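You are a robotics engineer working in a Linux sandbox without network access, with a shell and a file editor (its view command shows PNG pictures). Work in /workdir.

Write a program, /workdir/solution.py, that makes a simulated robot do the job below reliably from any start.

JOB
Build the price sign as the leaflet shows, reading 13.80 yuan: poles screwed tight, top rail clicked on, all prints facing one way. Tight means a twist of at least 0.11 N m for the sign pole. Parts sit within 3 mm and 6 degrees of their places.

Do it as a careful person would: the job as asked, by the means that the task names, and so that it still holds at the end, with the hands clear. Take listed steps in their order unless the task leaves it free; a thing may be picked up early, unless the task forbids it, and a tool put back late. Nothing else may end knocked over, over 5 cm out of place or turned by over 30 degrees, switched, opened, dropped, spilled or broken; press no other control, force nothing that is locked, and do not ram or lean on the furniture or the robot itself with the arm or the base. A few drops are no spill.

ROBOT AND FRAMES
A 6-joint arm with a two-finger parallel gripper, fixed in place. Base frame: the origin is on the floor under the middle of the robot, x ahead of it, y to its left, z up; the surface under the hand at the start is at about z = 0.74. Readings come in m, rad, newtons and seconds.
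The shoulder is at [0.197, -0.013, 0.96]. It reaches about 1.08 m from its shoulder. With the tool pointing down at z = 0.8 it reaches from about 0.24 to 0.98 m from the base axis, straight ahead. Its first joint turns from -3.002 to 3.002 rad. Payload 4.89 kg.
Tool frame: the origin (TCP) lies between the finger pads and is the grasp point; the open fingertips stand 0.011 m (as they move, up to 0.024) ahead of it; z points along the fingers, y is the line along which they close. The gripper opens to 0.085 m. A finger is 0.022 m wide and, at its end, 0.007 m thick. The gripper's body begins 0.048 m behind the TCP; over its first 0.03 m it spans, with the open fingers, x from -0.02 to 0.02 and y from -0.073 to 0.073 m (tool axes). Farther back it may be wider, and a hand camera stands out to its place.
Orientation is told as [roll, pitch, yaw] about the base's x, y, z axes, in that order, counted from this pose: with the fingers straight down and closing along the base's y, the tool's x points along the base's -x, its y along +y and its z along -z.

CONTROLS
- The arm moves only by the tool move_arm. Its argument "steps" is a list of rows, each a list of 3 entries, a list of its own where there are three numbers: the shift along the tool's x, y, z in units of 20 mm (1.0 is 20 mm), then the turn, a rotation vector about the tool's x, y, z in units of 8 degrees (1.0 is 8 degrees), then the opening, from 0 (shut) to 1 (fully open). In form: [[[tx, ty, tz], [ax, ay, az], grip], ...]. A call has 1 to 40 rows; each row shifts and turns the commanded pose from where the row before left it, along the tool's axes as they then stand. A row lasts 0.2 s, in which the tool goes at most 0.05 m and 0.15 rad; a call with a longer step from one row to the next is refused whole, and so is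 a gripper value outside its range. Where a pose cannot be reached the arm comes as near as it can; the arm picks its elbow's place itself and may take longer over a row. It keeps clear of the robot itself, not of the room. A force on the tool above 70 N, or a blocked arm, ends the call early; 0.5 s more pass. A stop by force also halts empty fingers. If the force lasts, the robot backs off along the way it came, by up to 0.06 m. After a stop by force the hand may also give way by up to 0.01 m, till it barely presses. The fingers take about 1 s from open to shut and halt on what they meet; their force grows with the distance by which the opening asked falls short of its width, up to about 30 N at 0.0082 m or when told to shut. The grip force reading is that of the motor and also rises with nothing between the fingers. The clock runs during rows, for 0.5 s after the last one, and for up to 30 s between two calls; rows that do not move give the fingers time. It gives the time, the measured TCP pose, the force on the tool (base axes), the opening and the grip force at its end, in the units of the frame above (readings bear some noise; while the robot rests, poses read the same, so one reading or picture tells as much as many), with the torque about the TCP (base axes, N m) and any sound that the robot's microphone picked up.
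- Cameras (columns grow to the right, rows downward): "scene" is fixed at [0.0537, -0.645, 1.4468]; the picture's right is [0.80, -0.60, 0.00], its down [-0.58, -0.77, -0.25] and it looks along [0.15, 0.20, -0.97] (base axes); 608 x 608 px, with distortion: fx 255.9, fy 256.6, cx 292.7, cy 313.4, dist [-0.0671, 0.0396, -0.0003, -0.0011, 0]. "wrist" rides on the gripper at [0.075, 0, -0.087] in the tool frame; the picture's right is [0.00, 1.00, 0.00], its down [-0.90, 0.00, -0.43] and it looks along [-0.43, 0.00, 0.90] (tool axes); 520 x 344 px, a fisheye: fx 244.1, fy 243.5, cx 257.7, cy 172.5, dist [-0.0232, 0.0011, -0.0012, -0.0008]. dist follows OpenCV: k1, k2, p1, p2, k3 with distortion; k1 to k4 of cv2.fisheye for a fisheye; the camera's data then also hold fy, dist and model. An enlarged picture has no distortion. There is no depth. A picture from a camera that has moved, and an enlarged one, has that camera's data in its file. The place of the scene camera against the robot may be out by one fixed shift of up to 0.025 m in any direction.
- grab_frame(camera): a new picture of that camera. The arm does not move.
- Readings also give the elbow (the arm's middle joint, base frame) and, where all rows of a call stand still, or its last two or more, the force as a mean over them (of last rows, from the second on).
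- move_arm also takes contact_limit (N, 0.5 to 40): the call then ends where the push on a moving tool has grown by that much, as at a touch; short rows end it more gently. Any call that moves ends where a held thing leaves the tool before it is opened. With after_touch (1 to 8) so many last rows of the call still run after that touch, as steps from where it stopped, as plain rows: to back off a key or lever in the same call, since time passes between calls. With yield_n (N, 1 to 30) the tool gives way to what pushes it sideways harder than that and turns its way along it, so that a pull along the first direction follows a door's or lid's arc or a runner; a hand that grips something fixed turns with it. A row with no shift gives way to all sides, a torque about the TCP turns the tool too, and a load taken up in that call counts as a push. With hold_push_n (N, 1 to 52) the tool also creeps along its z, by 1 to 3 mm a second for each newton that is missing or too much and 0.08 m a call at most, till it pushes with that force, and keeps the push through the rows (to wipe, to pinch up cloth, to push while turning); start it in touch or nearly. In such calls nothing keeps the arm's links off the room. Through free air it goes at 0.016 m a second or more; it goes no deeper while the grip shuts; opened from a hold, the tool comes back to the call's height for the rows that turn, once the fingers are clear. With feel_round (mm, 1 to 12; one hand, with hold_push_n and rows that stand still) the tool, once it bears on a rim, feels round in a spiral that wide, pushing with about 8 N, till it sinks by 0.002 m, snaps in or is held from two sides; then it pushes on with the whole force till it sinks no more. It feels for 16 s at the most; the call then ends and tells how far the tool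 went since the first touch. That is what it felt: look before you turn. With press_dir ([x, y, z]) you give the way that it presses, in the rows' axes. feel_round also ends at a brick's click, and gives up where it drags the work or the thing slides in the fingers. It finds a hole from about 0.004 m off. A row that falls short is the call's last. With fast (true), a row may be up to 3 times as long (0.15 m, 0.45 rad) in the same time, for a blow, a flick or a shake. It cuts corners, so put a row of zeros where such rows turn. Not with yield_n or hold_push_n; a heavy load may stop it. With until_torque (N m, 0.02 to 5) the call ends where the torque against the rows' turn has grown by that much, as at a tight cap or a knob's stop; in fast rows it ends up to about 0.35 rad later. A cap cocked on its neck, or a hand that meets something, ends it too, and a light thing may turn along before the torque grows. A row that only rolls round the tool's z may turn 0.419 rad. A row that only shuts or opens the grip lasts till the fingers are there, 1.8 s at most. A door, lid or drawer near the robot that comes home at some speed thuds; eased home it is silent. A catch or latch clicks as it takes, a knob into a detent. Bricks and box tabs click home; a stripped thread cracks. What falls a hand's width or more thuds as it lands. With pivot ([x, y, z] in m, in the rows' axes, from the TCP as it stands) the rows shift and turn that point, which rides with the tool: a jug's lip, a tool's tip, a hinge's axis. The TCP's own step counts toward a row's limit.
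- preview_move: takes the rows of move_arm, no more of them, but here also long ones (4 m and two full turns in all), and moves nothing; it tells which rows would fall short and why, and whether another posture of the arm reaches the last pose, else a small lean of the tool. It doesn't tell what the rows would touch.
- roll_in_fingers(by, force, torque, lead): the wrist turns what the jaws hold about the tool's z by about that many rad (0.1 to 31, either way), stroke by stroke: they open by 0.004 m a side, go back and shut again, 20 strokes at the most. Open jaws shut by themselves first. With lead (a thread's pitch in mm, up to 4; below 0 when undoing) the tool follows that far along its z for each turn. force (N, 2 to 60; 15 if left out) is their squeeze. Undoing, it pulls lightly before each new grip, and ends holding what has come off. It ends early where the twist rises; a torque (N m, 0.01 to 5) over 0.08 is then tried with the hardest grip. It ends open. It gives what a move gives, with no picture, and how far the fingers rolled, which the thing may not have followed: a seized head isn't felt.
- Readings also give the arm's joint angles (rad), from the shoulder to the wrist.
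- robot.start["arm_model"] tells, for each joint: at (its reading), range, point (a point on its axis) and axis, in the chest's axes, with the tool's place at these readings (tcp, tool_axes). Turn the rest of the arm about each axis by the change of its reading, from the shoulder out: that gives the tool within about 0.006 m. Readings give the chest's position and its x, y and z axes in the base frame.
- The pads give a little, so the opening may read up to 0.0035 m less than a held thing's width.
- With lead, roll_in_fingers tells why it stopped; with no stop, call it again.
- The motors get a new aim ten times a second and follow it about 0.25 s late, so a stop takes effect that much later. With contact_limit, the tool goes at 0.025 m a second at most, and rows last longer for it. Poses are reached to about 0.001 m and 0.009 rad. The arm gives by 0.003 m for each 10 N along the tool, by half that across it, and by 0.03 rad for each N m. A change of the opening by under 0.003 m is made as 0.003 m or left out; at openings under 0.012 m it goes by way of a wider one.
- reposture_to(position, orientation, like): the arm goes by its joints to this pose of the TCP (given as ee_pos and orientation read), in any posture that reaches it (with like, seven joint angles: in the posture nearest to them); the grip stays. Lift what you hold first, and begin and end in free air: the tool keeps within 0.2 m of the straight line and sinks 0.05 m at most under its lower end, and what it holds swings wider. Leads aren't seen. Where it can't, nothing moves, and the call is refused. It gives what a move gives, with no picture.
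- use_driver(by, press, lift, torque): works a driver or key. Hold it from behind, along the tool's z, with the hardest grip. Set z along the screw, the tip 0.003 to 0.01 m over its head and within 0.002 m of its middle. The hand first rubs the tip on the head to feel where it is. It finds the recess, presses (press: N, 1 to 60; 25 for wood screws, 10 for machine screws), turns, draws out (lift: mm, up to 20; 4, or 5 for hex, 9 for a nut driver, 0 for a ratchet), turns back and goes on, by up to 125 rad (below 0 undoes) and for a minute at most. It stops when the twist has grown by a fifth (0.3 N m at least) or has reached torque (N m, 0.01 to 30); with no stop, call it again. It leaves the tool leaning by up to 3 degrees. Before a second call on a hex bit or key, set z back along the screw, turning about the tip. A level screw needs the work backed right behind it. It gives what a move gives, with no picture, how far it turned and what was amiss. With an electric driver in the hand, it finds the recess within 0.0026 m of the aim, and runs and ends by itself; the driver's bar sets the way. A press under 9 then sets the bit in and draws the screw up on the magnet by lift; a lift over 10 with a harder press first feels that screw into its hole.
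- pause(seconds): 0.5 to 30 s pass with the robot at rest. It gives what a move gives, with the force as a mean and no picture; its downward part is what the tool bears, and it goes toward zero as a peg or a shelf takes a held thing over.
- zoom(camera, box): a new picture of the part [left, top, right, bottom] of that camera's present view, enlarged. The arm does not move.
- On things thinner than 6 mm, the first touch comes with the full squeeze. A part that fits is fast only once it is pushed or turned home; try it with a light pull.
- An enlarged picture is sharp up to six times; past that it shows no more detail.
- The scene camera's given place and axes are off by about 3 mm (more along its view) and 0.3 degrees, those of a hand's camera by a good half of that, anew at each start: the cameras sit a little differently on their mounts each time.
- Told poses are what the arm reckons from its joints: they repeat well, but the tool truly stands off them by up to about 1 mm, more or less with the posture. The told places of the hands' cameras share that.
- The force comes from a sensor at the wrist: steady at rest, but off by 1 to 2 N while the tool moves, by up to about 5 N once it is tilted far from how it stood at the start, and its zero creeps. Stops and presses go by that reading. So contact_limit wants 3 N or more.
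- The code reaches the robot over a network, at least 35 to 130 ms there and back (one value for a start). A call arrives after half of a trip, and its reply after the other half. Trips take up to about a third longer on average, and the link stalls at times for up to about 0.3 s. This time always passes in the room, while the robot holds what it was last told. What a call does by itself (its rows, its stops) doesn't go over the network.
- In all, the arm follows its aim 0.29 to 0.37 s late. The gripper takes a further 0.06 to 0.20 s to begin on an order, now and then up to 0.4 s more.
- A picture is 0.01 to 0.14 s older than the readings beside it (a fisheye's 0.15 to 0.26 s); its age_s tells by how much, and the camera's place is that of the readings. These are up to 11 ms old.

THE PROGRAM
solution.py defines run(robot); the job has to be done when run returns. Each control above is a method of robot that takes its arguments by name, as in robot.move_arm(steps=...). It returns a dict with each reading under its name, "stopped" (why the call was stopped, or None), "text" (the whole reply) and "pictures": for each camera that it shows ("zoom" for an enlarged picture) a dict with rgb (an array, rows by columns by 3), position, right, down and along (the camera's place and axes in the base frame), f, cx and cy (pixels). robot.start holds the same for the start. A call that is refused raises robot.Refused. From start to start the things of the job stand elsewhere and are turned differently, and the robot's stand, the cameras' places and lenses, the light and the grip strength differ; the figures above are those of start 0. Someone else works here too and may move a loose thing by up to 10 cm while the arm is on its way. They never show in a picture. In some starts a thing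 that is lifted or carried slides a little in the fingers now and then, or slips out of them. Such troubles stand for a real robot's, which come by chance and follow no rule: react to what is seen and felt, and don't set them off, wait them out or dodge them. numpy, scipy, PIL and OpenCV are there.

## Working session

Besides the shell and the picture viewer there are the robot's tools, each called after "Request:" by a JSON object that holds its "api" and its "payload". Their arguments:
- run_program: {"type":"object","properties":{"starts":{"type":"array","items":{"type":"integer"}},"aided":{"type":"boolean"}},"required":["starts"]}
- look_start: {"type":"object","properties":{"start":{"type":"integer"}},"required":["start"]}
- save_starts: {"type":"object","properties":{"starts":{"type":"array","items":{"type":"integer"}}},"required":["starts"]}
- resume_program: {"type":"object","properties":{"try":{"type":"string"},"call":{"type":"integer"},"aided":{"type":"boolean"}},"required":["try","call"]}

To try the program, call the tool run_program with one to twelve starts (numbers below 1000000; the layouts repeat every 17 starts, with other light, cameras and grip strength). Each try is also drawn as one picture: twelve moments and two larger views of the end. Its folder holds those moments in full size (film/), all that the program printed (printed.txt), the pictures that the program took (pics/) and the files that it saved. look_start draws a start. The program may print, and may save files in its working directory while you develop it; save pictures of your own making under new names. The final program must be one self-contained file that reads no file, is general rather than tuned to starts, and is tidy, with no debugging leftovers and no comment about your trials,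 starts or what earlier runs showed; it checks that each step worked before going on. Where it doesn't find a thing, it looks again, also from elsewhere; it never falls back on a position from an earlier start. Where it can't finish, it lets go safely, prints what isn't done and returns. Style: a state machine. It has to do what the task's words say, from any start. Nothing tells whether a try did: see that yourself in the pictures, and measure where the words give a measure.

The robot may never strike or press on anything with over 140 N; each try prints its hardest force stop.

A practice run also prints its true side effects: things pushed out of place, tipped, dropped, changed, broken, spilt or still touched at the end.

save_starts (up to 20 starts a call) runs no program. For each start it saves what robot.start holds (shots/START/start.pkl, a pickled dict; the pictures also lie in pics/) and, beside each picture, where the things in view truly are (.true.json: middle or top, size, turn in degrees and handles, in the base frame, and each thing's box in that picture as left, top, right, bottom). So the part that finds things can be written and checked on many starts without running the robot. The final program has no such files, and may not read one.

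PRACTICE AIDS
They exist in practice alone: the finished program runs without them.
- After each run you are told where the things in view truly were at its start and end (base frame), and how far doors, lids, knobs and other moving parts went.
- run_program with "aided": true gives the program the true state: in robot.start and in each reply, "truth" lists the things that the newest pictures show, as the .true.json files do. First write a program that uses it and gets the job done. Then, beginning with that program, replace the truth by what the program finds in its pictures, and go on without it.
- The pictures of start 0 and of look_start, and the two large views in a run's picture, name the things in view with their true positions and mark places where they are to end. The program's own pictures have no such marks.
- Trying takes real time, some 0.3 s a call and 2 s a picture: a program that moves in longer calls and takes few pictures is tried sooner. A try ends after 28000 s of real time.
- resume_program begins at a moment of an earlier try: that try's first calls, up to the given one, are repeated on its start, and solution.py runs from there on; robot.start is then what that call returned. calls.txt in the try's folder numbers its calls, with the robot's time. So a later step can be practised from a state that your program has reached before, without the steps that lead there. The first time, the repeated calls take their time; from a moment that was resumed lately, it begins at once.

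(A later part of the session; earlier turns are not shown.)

View /workdir/pics/m.png

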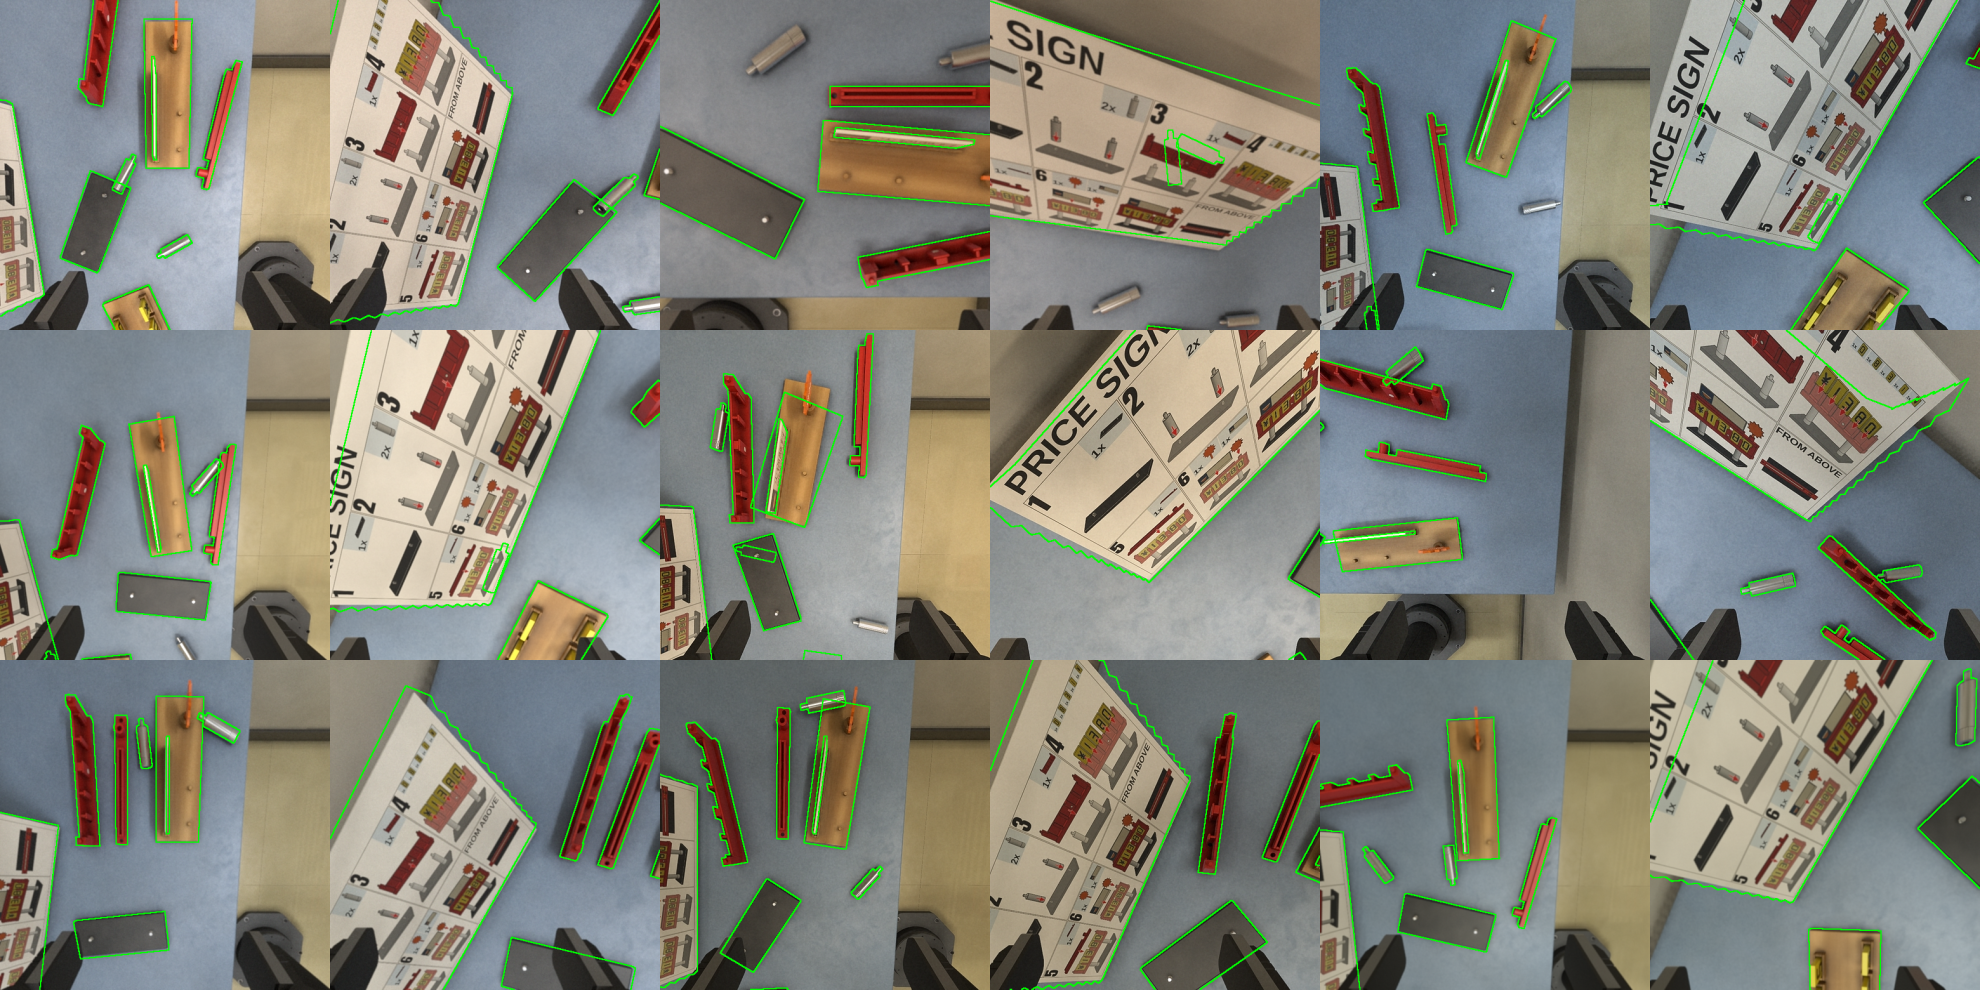

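```bash
cd /workdir; ls src dev; wc -l src/*.py; cat src/a_geom.py src/b_shapes.py src/c_parts.py
```

```text
dev:
ck.py
dims.py
e1.py
e2.py
e3.py
e4.py
e5.py
e6.py
e7.py
fitdims.py
fm.py
lg
lg2
lib.py
log.py
mk.sh
mont.py
mover.py
pics.py
res.sh
sub.py
t_cal.py
t_cal2.py
t_find.py
t_pad.py
t_plan.py
t_x.py
truth.py
x1.py
x2.py
x3.py
x4.py
x5.py

src:
a_geom.py
b_shapes.py
c_parts.py
d_vision.py
e_world.py
f_arm.py
g_eyes.py
h_table.py
h_zsearch.py
i_scene.py
j_grasps.py
k_hand.py
  147 src/a_geom.py
  188 src/b_shapes.py
   74 src/c_parts.py
  311 src/d_vision.py
  134 src/e_world.py
  121 src/f_arm.py
   74 src/g_eyes.py
   50 src/h_table.py
  133 src/h_zsearch.py
   89 src/i_scene.py
  109 src/j_grasps.py
  130 src/k_hand.py
 1560 total
import functools
import heapq
import itertools
import math
import re

import cv2
import numpy as np
from scipy.spatial import cKDTree
from scipy.spatial.transform import Rotation

MM = 1e-3
DEG = math.pi / 180
EX, EY, EZ = np.eye(3)
DOWN = np.diag([-1.0, 1.0, -1.0])


# ---------------------------------------------------------------- geometry

def unit(v):
    v = np.asarray(v, float)
    return v / max(np.linalg.norm(v), 1e-12)


def turn(v):
    return cv2.Rodrigues(np.asarray(v, float))[0]


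def turn_vector(R):
    return Rotation.from_matrix(R).as_rotvec()


def pose(R=None, p=(0, 0, 0)):
    T = np.eye(4)
    if R is not None:
        T[:3, :3] = R
    T[:3, 3] = p
    return T


def flat(x, y, z, yaw):
    return pose(turn(EZ * yaw), (x, y, z))


def inv(T):
    return pose(T[:3, :3].T, -T[:3, :3].T @ T[:3, 3])


def apply(T, pts):
    return np.asarray(pts, float) @ T[:3, :3].T + T[:3, 3]


def shifted(T, d):
    return pose(T[:3, :3], T[:3, 3] + d)


def axes(z, y):
    """Rotation whose z axis is z and whose y axis is as near to y as can be."""
    z = unit(z)
    x = unit(np.cross(y, z))
    return np.column_stack([x, np.cross(z, x), z])


def heading(v):
    return math.atan2(v[1], v[0])


def level(a):
    return np.array([math.cos(a), math.sin(a), 0.0])


def wrap(a):
    return (a + math.pi) % (2 * math.pi) - math.pi


def apart(A, B):
    """Distance and angle between two poses."""
    c = (np.trace(A[:3, :3].T @ B[:3, :3]) - 1) / 2
    return float(np.linalg.norm(A[:3, 3] - B[:3, 3])), math.acos(min(1.0, max(-1.0, c)))


def between(A, B, s):
    R = A[:3, :3] @ turn(s * turn_vector(A[:3, :3].T @ B[:3, :3]))
    return pose(R, A[:3, 3] + s * (B[:3, 3] - A[:3, 3]))


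class Kinematics:
    """Closed-form kinematics of the arm, elbow up, with the lengths taken from its model."""

    def __init__(self, start):
        model = start["arm_model"]
        pts = np.array(model["point"])
        ax = np.array(model["axis"])
        self.origin = np.array(start["chest position"]) + pts[0]
        left = ax[1]

        def span(a, b):
            d = b - a
            return float(np.linalg.norm(d - left * (d @ left)))

        self.upper = span(pts[1], pts[3])
        self.fore = span(pts[3], pts[4])
        self.side = float((pts[5] - pts[0]) @ left)
        self.knuckle = float((pts[5] - pts[6]) @ ax[5])
        self.hand = float((np.array(model["tcp"]) - pts[5]) @ ax[6])
        self.limits = np.array(model["range"])[[0, 1, 3, 4, 5, 6]]

    def joints(self, T):
        """Joint angles for a tool pose, or None when it is out of reach."""
        z = T[:3, 2]
        w = T[:3, 3] - self.hand * z - self.origin
        r = math.hypot(w[0], w[1])
        if r <= self.side:
            return None
        q0 = wrap(heading(w) - math.asin(self.side / r))
        ahead, left = level(q0), level(q0 + math.pi / 2)
        za, zl = z @ ahead, z @ left
        pitch = math.atan2(-za, -z[2])
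        q4 = math.acos(min(1.0, max(-1.0, zl)))
        link = ahead * math.cos(pitch) - EZ * math.sin(pitch)
        e = w - self.knuckle * link
        a, h = e @ ahead, e[2]
        c = (a * a + h * h - self.upper ** 2 - self.fore ** 2) / (2 * self.upper * self.fore)
        if abs(c) > 1:
            return None
        q2 = math.acos(c)
        q1 = math.atan2(a, h) - math.atan2(self.fore * math.sin(q2), self.upper + self.fore * c)
        q5 = math.atan2(link @ T[:3, 1], -link @ T[:3, 0])
        return np.array([q0, q1, q2, q1 + q2 - pitch, q4, q5])

    def chain(self, q):
        """Elbow, the three wrist points and the tool pose at these joint angles."""
        ahead, left = level(q[0]), level(q[0] + math.pi / 2)
        elbow = self.origin + self.upper * (ahead * math.sin(q[1]) + EZ * math.cos(q[1]))
        first = elbow + self.fore * (ahead * math.sin(q[1] + q[2]) + EZ * math.cos(q[1] + q[2]))
        second = first + self.side * left
        pitch = q[1] + q[2] - q[3]
        link = ahead * math.cos(pitch) - EZ * math.sin(pitch)
        third = second + self.knuckle * link
        z = left * math.cos(q[4]) - (ahead * math.sin(pitch) + EZ * math.cos(pitch)) * math.sin(q[4])
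        across = np.cross(link, z)
        x = -link * math.cos(q[5]) + across * math.sin(q[5])
        R = np.column_stack([x, np.cross(z, x), z])
        return elbow, first, second, third, pose(R, third + self.hand * z)

    def tool(self, q):
        return self.chain(q)[4]


# ---------------------------------------------------------------- shapes

def box_corners(lo, hi):
    pick = np.array(list(itertools.product((False, True), repeat=3)))
    return np.where(pick, np.asarray(hi)[..., None, :], np.asarray(lo)[..., None, :]).reshape(-1, 3)


class Shape:
    """A part made of boxes and upright rods (given in mm), with sample points along its edges.

    box: (x0, x1, y0, y1, z0, z1, bevel); rod: (x, y, radius, z0, z1, bevel); ring: (x, y, radius, z);
    plate: (outline in x and z, half thickness). Edges below the height dim are lost in shadow.
    """

    def __init__(self, colour, boxes=(), rods=(), rings=(), plate=None, step=3.0, dim=-1.0):
        self.colour, self.dim = colour, dim * MM
        self.step = step * MM
        self.boxes = np.array(boxes, float).reshape(-1, 7) * MM
        self.rods = np.array(rods, float).reshape(-1, 6) * MM
        self.rings = np.array(rings, float).reshape(-1, 4) * MM
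        self.plate = None if plate is None else (np.array(plate[0], float) * MM, plate[1] * MM)
        self.lo, self.hi = self.boxes[:, 0:6:2], self.boxes[:, 1:6:2]
        self.samples = self._sample_edges()
        self.low, self.high = self.samples[0].min(0), self.samples[0].max(0)
        self.middle = (self.low + self.high) / 2
        self.radius = float(np.linalg.norm(self.high - self.low)) / 2

    def _spread(self, a, b):
        n = max(1, int(round(abs(b - a) / self.step + 0.21)))
        return a + (b - a) * (np.arange(n) + 0.5) / n

    def corners(self):
        return box_corners(self.low, self.high)

    def skin(self):
        """Points all over the surface, about two steps apart."""
        out = [self.samples[0]]
        for lo, hi in zip(self.lo, self.hi):
            for k in range(3):
                for face in (lo[k], hi[k]):
                    grid = [[face] if i == k else self._spread(lo[i], hi[i])[::2] for i in range(3)]
                    out.append(np.stack(np.meshgrid(*grid), -1).reshape(-1, 3))
        for x, y, r, z0, z1, _ in self.rods:
            a, z = np.meshgrid(np.arange(12) * math.pi / 6, self._spread(z0, z1))
            out.append(np.stack([x + r * np.cos(a), y + r * np.sin(a), z], -1).reshape(-1, 3))
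        if self.plate is not None:
            outline, mid = self.plate[0], self.plate[0].mean(0)
            out += [np.insert(mid + k * (outline - mid), 1, 0, axis=1) for k in (0.2, 0.45, 0.7)]
        pts = np.vstack(out)
        return pts[np.unique(np.round(pts / self.step).astype(int), axis=0, return_index=True)[1]]

    def blocks(self):
        """Lower and upper corners of boxes that together enclose the shape."""
        lo = [self.lo] + [[(x - r, y - r, z0)] for x, y, r, z0, _, _ in self.rods]
        hi = [self.hi] + [[(x + r, y + r, z1)] for x, y, r, _, z1, _ in self.rods]
        if self.plate is not None:
            lo.append([np.insert(self.plate[0].min(0), 1, -self.plate[1])])
            hi.append([np.insert(self.plate[0].max(0), 1, self.plate[1])])
        return np.vstack(lo), np.vstack(hi)

    def hulls(self):
        """Corner points of the convex pieces, and where in that list each piece ends."""
        pieces = [box_corners(lo, hi) for lo, hi in zip(self.lo, self.hi)]
        a = np.arange(24) * math.pi / 6
        for x, y, r, z0, z1, _ in self.rods:
            pieces.append(np.column_stack([x + r * np.cos(a), y + r * np.sin(a), np.repeat((z0, z1), 12)]))
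        if self.plate is not None:
            outline, half = self.plate
            smooth = (outline + np.roll(outline, 1, 0)) / 2
            pieces.append(np.vstack([np.insert(smooth, 1, y, axis=1) for y in (-half, half)]))
        return np.vstack(pieces), np.cumsum([len(p) for p in pieces])[:-1]

    def _sample_edges(self):
        """Points, tangents, outward directions and bevels."""
        out = []
        for lo, hi, bevel in zip(self.lo, self.hi, self.boxes[:, 6]):
            for k in range(3):
                i, j = (k + 1) % 3, (k + 2) % 3
                for si in (-1, 1):
                    for sj in (-1, 1):
                        for s in self._spread(lo[k], hi[k]):
                            p, n = np.zeros(3), np.zeros(3)
                            p[k], p[i], p[j] = s, (hi if si > 0 else lo)[i], (hi if sj > 0 else lo)[j]
                            n[i], n[j] = si, sj
                            out.append([*p, *np.eye(3)[k], *n, bevel])
        circles = [(x, y, r, z, side, bevel) for x, y, r, z0, z1, bevel in self.rods
                   for z, side in ((z0, -1), (z1, 1))]
        circles += [(x, y, r, z, 0, -1.0) for x, y, r, z in self.rings]
        for x, y, r, z, side, bevel in circles:
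            n = 20 if r > 6 * MM else 12
            for a in np.arange(n) * 2 * math.pi / n:
                c, s = math.cos(a), math.sin(a)
                out.append([x + r * c, y + r * s, z, -s, c, 0, c, s, side, bevel])
        if self.plate is not None:
            outline, half = self.plate
            for a, b in zip(outline, np.roll(outline, -1, 0)):
                t = unit(b - a)
                for side in (-1, 1):
                    for s in (0.2, 0.4, 0.6, 0.8):
                        p = a + s * (b - a)
                        out.append([p[0], side * half, p[1], t[0], 0, t[1], t[1], side, -t[0], 0])
        out = np.array(out)
        return out[:, :3], out[:, 3:6], out[:, 6:9], out[:, 9]

    def edges(self, eye):
        """Edge samples seen from the eye: sharp points, points on the bevels, tangents, and which are rims of holes."""
        p, t, n, bevel = self.samples
        rim = bevel < 0
        r = np.maximum(bevel, 0)[:, None]
        ray = p - eye
        m = np.cross(t, ray)
        m /= np.maximum(np.linalg.norm(m, axis=1, keepdims=True), 1e-9)
        mean = n / np.linalg.norm(n, axis=1, keepdims=True)
        c = np.sum(m * mean, axis=1, keepdims=True)
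        soft = p - r * n + r * np.where(np.abs(c) > 0.707, m * np.sign(c), mean)
        more = []
        for x, y, rad, z0, z1, _ in self.rods:
            d = eye[:2] - (x, y)
            dist = math.hypot(*d)
            if dist > rad * 1.05:
                zs = self._spread(z0, z1)
                for side in (-1, 1):
                    a = heading(d) + side * math.acos(rad / dist)
                    more += [(x + rad * math.cos(a), y + rad * math.sin(a), z) for z in zs]
        if more:
            p, soft = np.vstack([p, more]), np.vstack([soft, more])
            t = np.vstack([t, np.tile(EZ, (len(more), 1))])
            rim = np.concatenate([rim, np.zeros(len(more), bool)])
        lit = p[:, 2] > self.dim
        return p[lit], soft[lit], t[lit], rim[lit]

    def cast(self, eye, rays):
        """How far along each ray the shape is first met (inf if never), and the normal there."""
        n = len(rays)
        best, normal = np.full(n, np.inf), np.zeros((n, 3))
        d = np.where(np.abs(rays) < 1e-12, 1e-12, rays)
        index = np.arange(n)

        def offer(t, ok, nrm):
            ok = ok & (t > 0) & (t < best)
            best[ok] = t[ok]
            normal[ok] = np.broadcast_to(nrm, (n, 3))[ok]

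        if len(self.boxes):
            a, b = (self.lo - eye)[None] / d[:, None], (self.hi - eye)[None] / d[:, None]
            near = np.minimum(a, b)
            enter, leave = near.max(2), np.maximum(a, b).min(2)
            enter[(enter > leave) | (enter <= 0)] = np.inf
            k = enter.argmin(1)
            face = near[index, k].argmax(1)
            offer(enter[index, k], np.ones(n, bool), -np.eye(3)[face] * np.sign(d))
        for x, y, r, z0, z1, _ in self.rods:
            o = eye[:2] - (x, y)
            aa, bb = np.sum(d[:, :2] ** 2, 1), d[:, :2] @ o
            root = bb * bb - aa * (o @ o - r * r)
            t = (-bb - np.sqrt(np.maximum(root, 0))) / aa
            z = eye[2] + t * d[:, 2]
            side = np.column_stack([(o + t[:, None] * d[:, :2]) / r, np.zeros(n)])
            offer(t, (root > 0) & (z > z0) & (z < z1), side)
            for zc, s in ((z0, -1), (z1, 1)):
                t = (zc - eye[2]) / d[:, 2]
                offer(t, np.sum((o + t[:, None] * d[:, :2]) ** 2, 1) < r * r, s * EZ)
        if self.plate is not None:
            outline, half = self.plate
            a, b = outline, np.roll(outline, -1, 0)
            t = (math.copysign(half, eye[1]) - eye[1]) / d[:, 1]
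            q = (eye + t[:, None] * d)[:, [0, 2]]
            rise = np.where(b[:, 1] == a[:, 1], 1e-12, b[:, 1] - a[:, 1])
            cross = (((a[:, 1] > q[:, 1:]) != (b[:, 1] > q[:, 1:]))
                     & (q[:, :1] < a[:, 0] + (q[:, 1:] - a[:, 1]) * (b[:, 0] - a[:, 0]) / rise))
            offer(t, cross.sum(1) % 2 == 1, math.copysign(1, eye[1]) * EY)
            along = b - a
            out = np.column_stack([along[:, 1], -along[:, 0]])
            den = d[:, [0, 2]] @ out.T
            t = np.sum((a - eye[[0, 2]]) * out, 1) / np.where(np.abs(den) < 1e-15, 1e-15, den)
            q = eye + t[..., None] * d[:, None]
            s = np.sum((q[..., [0, 2]] - a) * along, 2) / np.sum(along ** 2, 1)
            t = np.where((s >= 0) & (s <= 1) & (np.abs(q[..., 1]) < half) & (t > 0), t, np.inf)
            k = t.argmin(1)
            out /= np.linalg.norm(out, axis=1, keepdims=True)
            offer(t[index, k], np.ones(n, bool), np.column_stack([out[k, 0], np.zeros(n), out[k, 1]]))
        return best, normal


# Every part has x along the sign, its printed side towards -y, and its origin under its middle.
TABLE = 0.74
PRICE = "Y1380"
STUDS = (-70, 70)
SLOTS = (-87.1, -46.1, -5.1, 46.1, 87.1)
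POCKETS = [(x, -40) for x in (-81, -27, 27, 81)] + [(x, 40) for x in (-54, 0, 54)]


def frame_shape():
    boxes = [(-122, 122, -14, 14, 0, 15.6, 0.3), (-108, 108, 4.5, 8.6, 15.6, 55.6, 0.8)]
    for s in (-1, 1):
        boxes += [(*sorted((s * 108.1, s * 122)), -7.9, 7.9, 15.6, 75.6, 0.3),
                  (*sorted((s * 102.4, s * 108.1)), -7.4, -4.5, 15.6, 55.6, 0.8),
                  (*sorted((s * 105.7, s * 108.1)), -4.5, 4.5, 15.6, 55.6, 0.8)]
    for x, web, lip in ((-66.6, 2, 5.1), (-25.6, 2, 5.1), (20.5, 7, 10.1), (66.6, 2, 5.1)):
        boxes += [(x - web, x + web, -4.5, 4.5, 15.6, 55.6, 0.8), (x - lip, x + lip, -7.4, -4.5, 15.6, 55.6, 0.8)]
    return Shape("red", boxes, [(x, 0, 3.5, 75.6, 84, 1.5) for x in (-115, 115)])


def rail_shape():
    boxes = [(-122, 122, -11, 11, 0, 10.8, 0.3), (-106.5, 63, 2.6, 6.1, 10.8, 23.8, 0.8),
             (-106.5, 63, -6.1, -2.6, 10.8, 23.8, 0.8), (-106.5, -102.5, -2.6, 2.6, 10.8, 23.8, 0.8),
             (59, 63, -2.6, 2.6, 10.8, 23.8, 0.8)]
    return Shape("red", boxes, [(92, 0, 9, 10.8, 30.7, 0.3)],
                 [(92, 0, 5.1, 30.7), (-115, 0, 4.1, 10.8), (115, 0, 4.1, 10.8)])


def star_shape():
    a, r = np.arange(24) * math.pi / 12, np.tile((31, 23), 12)
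    return Shape("orange", rods=[(0, 0, 4, 0, 36, 0.5)], step=2,
                 plate=(np.column_stack([r * np.cos(a), 57.8 + r * np.sin(a)]), 2))


def pocket(x, y, long, wide, top):
    return [(x - long - 4, x + long + 4, y + s * (wide + 1.5) - 1.5, y + s * (wide + 1.5) + 1.5, 12, top, 0.8)
            for s in (-1, 1)] + [(x + s * (long + 2) - 2, x + s * (long + 2) + 2, y - wide, y + wide, 12, top, 0.8)
                                 for s in (-1, 1)]


@functools.lru_cache(maxsize=None)
def hand_shape(gap_mm):
    """The gripper with its camera, in tool axes."""
    g, tip = gap_mm / 2, finger_tip(gap_mm * MM) / MM
    steps = [(8, g, g + 7, tip - 3, tip), (11, g, g + 7, tip - 38, tip - 3), (9, g + 7, g + 13, tip - 40, tip - 9),
             (15, g, g + 34, tip - 58, tip - 38), (20, 0.7 * g, max(g + 34, 0.6 * g + 50), tip - 75, tip - 56),
             (20, 0, 0.3 * g + 63, -105, -48)]
    boxes = [(-x, x, *sorted((s * y0, s * y1)), z0, z1, 0) for x, y0, y1, z0, z1 in steps for s in (-1, 1)]
    boxes += [(-38, 38, -38, 38, -150, -78, 0), (-58, -38, -18, 18, -127, -80, 0)]
    return Shape("hand", boxes, step=30)


def finger_tip(gap):
    """How far the fingertips stand ahead of the TCP at an opening."""
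    return math.sqrt(0.0575 ** 2 - (gap / 2 - 0.0055) ** 2) - 0.033


BASE = Shape("grey", [(-105, 105, -45, 45, 0, 12, 2.0)], [(x, 0, 4, 12, 24, 1.7) for x in STUDS], dim=8)
STAND = Shape("grey", [(-105, 105, -45, 45, 0, 12, 2.0)],
              [rod for x in STUDS for rod in ((x, 0, 10.8, 12, 82, 0.3), (x, 0, 4.1, 82, 96, 1.0))], dim=8)
POLE = Shape("grey", rods=[(0, 0, 10.8, 0, 70, 0.3), (0, 0, 4.1, 70, 84, 1.0)], step=2)
FRAME = frame_shape()
TILE = Shape("yellow", [(-18, 18, -4, 4, 0, 58, 1.0)], step=2)
RAIL = rail_shape()
CARD = Shape("grey", [(-80, 80, -2, 2, 0, 60, 0.2)])
STAR = star_shape()
TILE_HOLDER = Shape("wood", [(-115, 115, -60, 60, 0, 12, 1.0)]
                    + [b for x, y in POCKETS for b in pocket(x, y, 19.5, 5.5, 28)])
TILE_SET = Shape("yellow", [(x - 18, x + 18, y - 4, y + 4, 28, 70, 1.0) for x, y in POCKETS], rods=[(0, 0, 0.1, 0, 1, 0)])
CARD_HOLDER = Shape("wood", [(-135, 135, -45, 45, 0, 12, 1.0)] + pocket(-40, 25, 81.5, 3.5, 24),
                    [(90, -12, 10.5, 12, 32, 0.5), (-100, -23, 3.5, 12, 22, 0.5), (-30, -23, 3.5, 12, 22, 0.5)])
LEAFLET = Shape("paper", [(-212, 212, -99 + 0.5 * z, 99 - 0.18 * z, z, z + 19, 0) for z in range(0, 266, 19)], step=10)
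HAND_CAMERA = (np.array([[0.036, -0.016, -0.135]]), np.array([[0.104, 0.016, -0.08]]))
```

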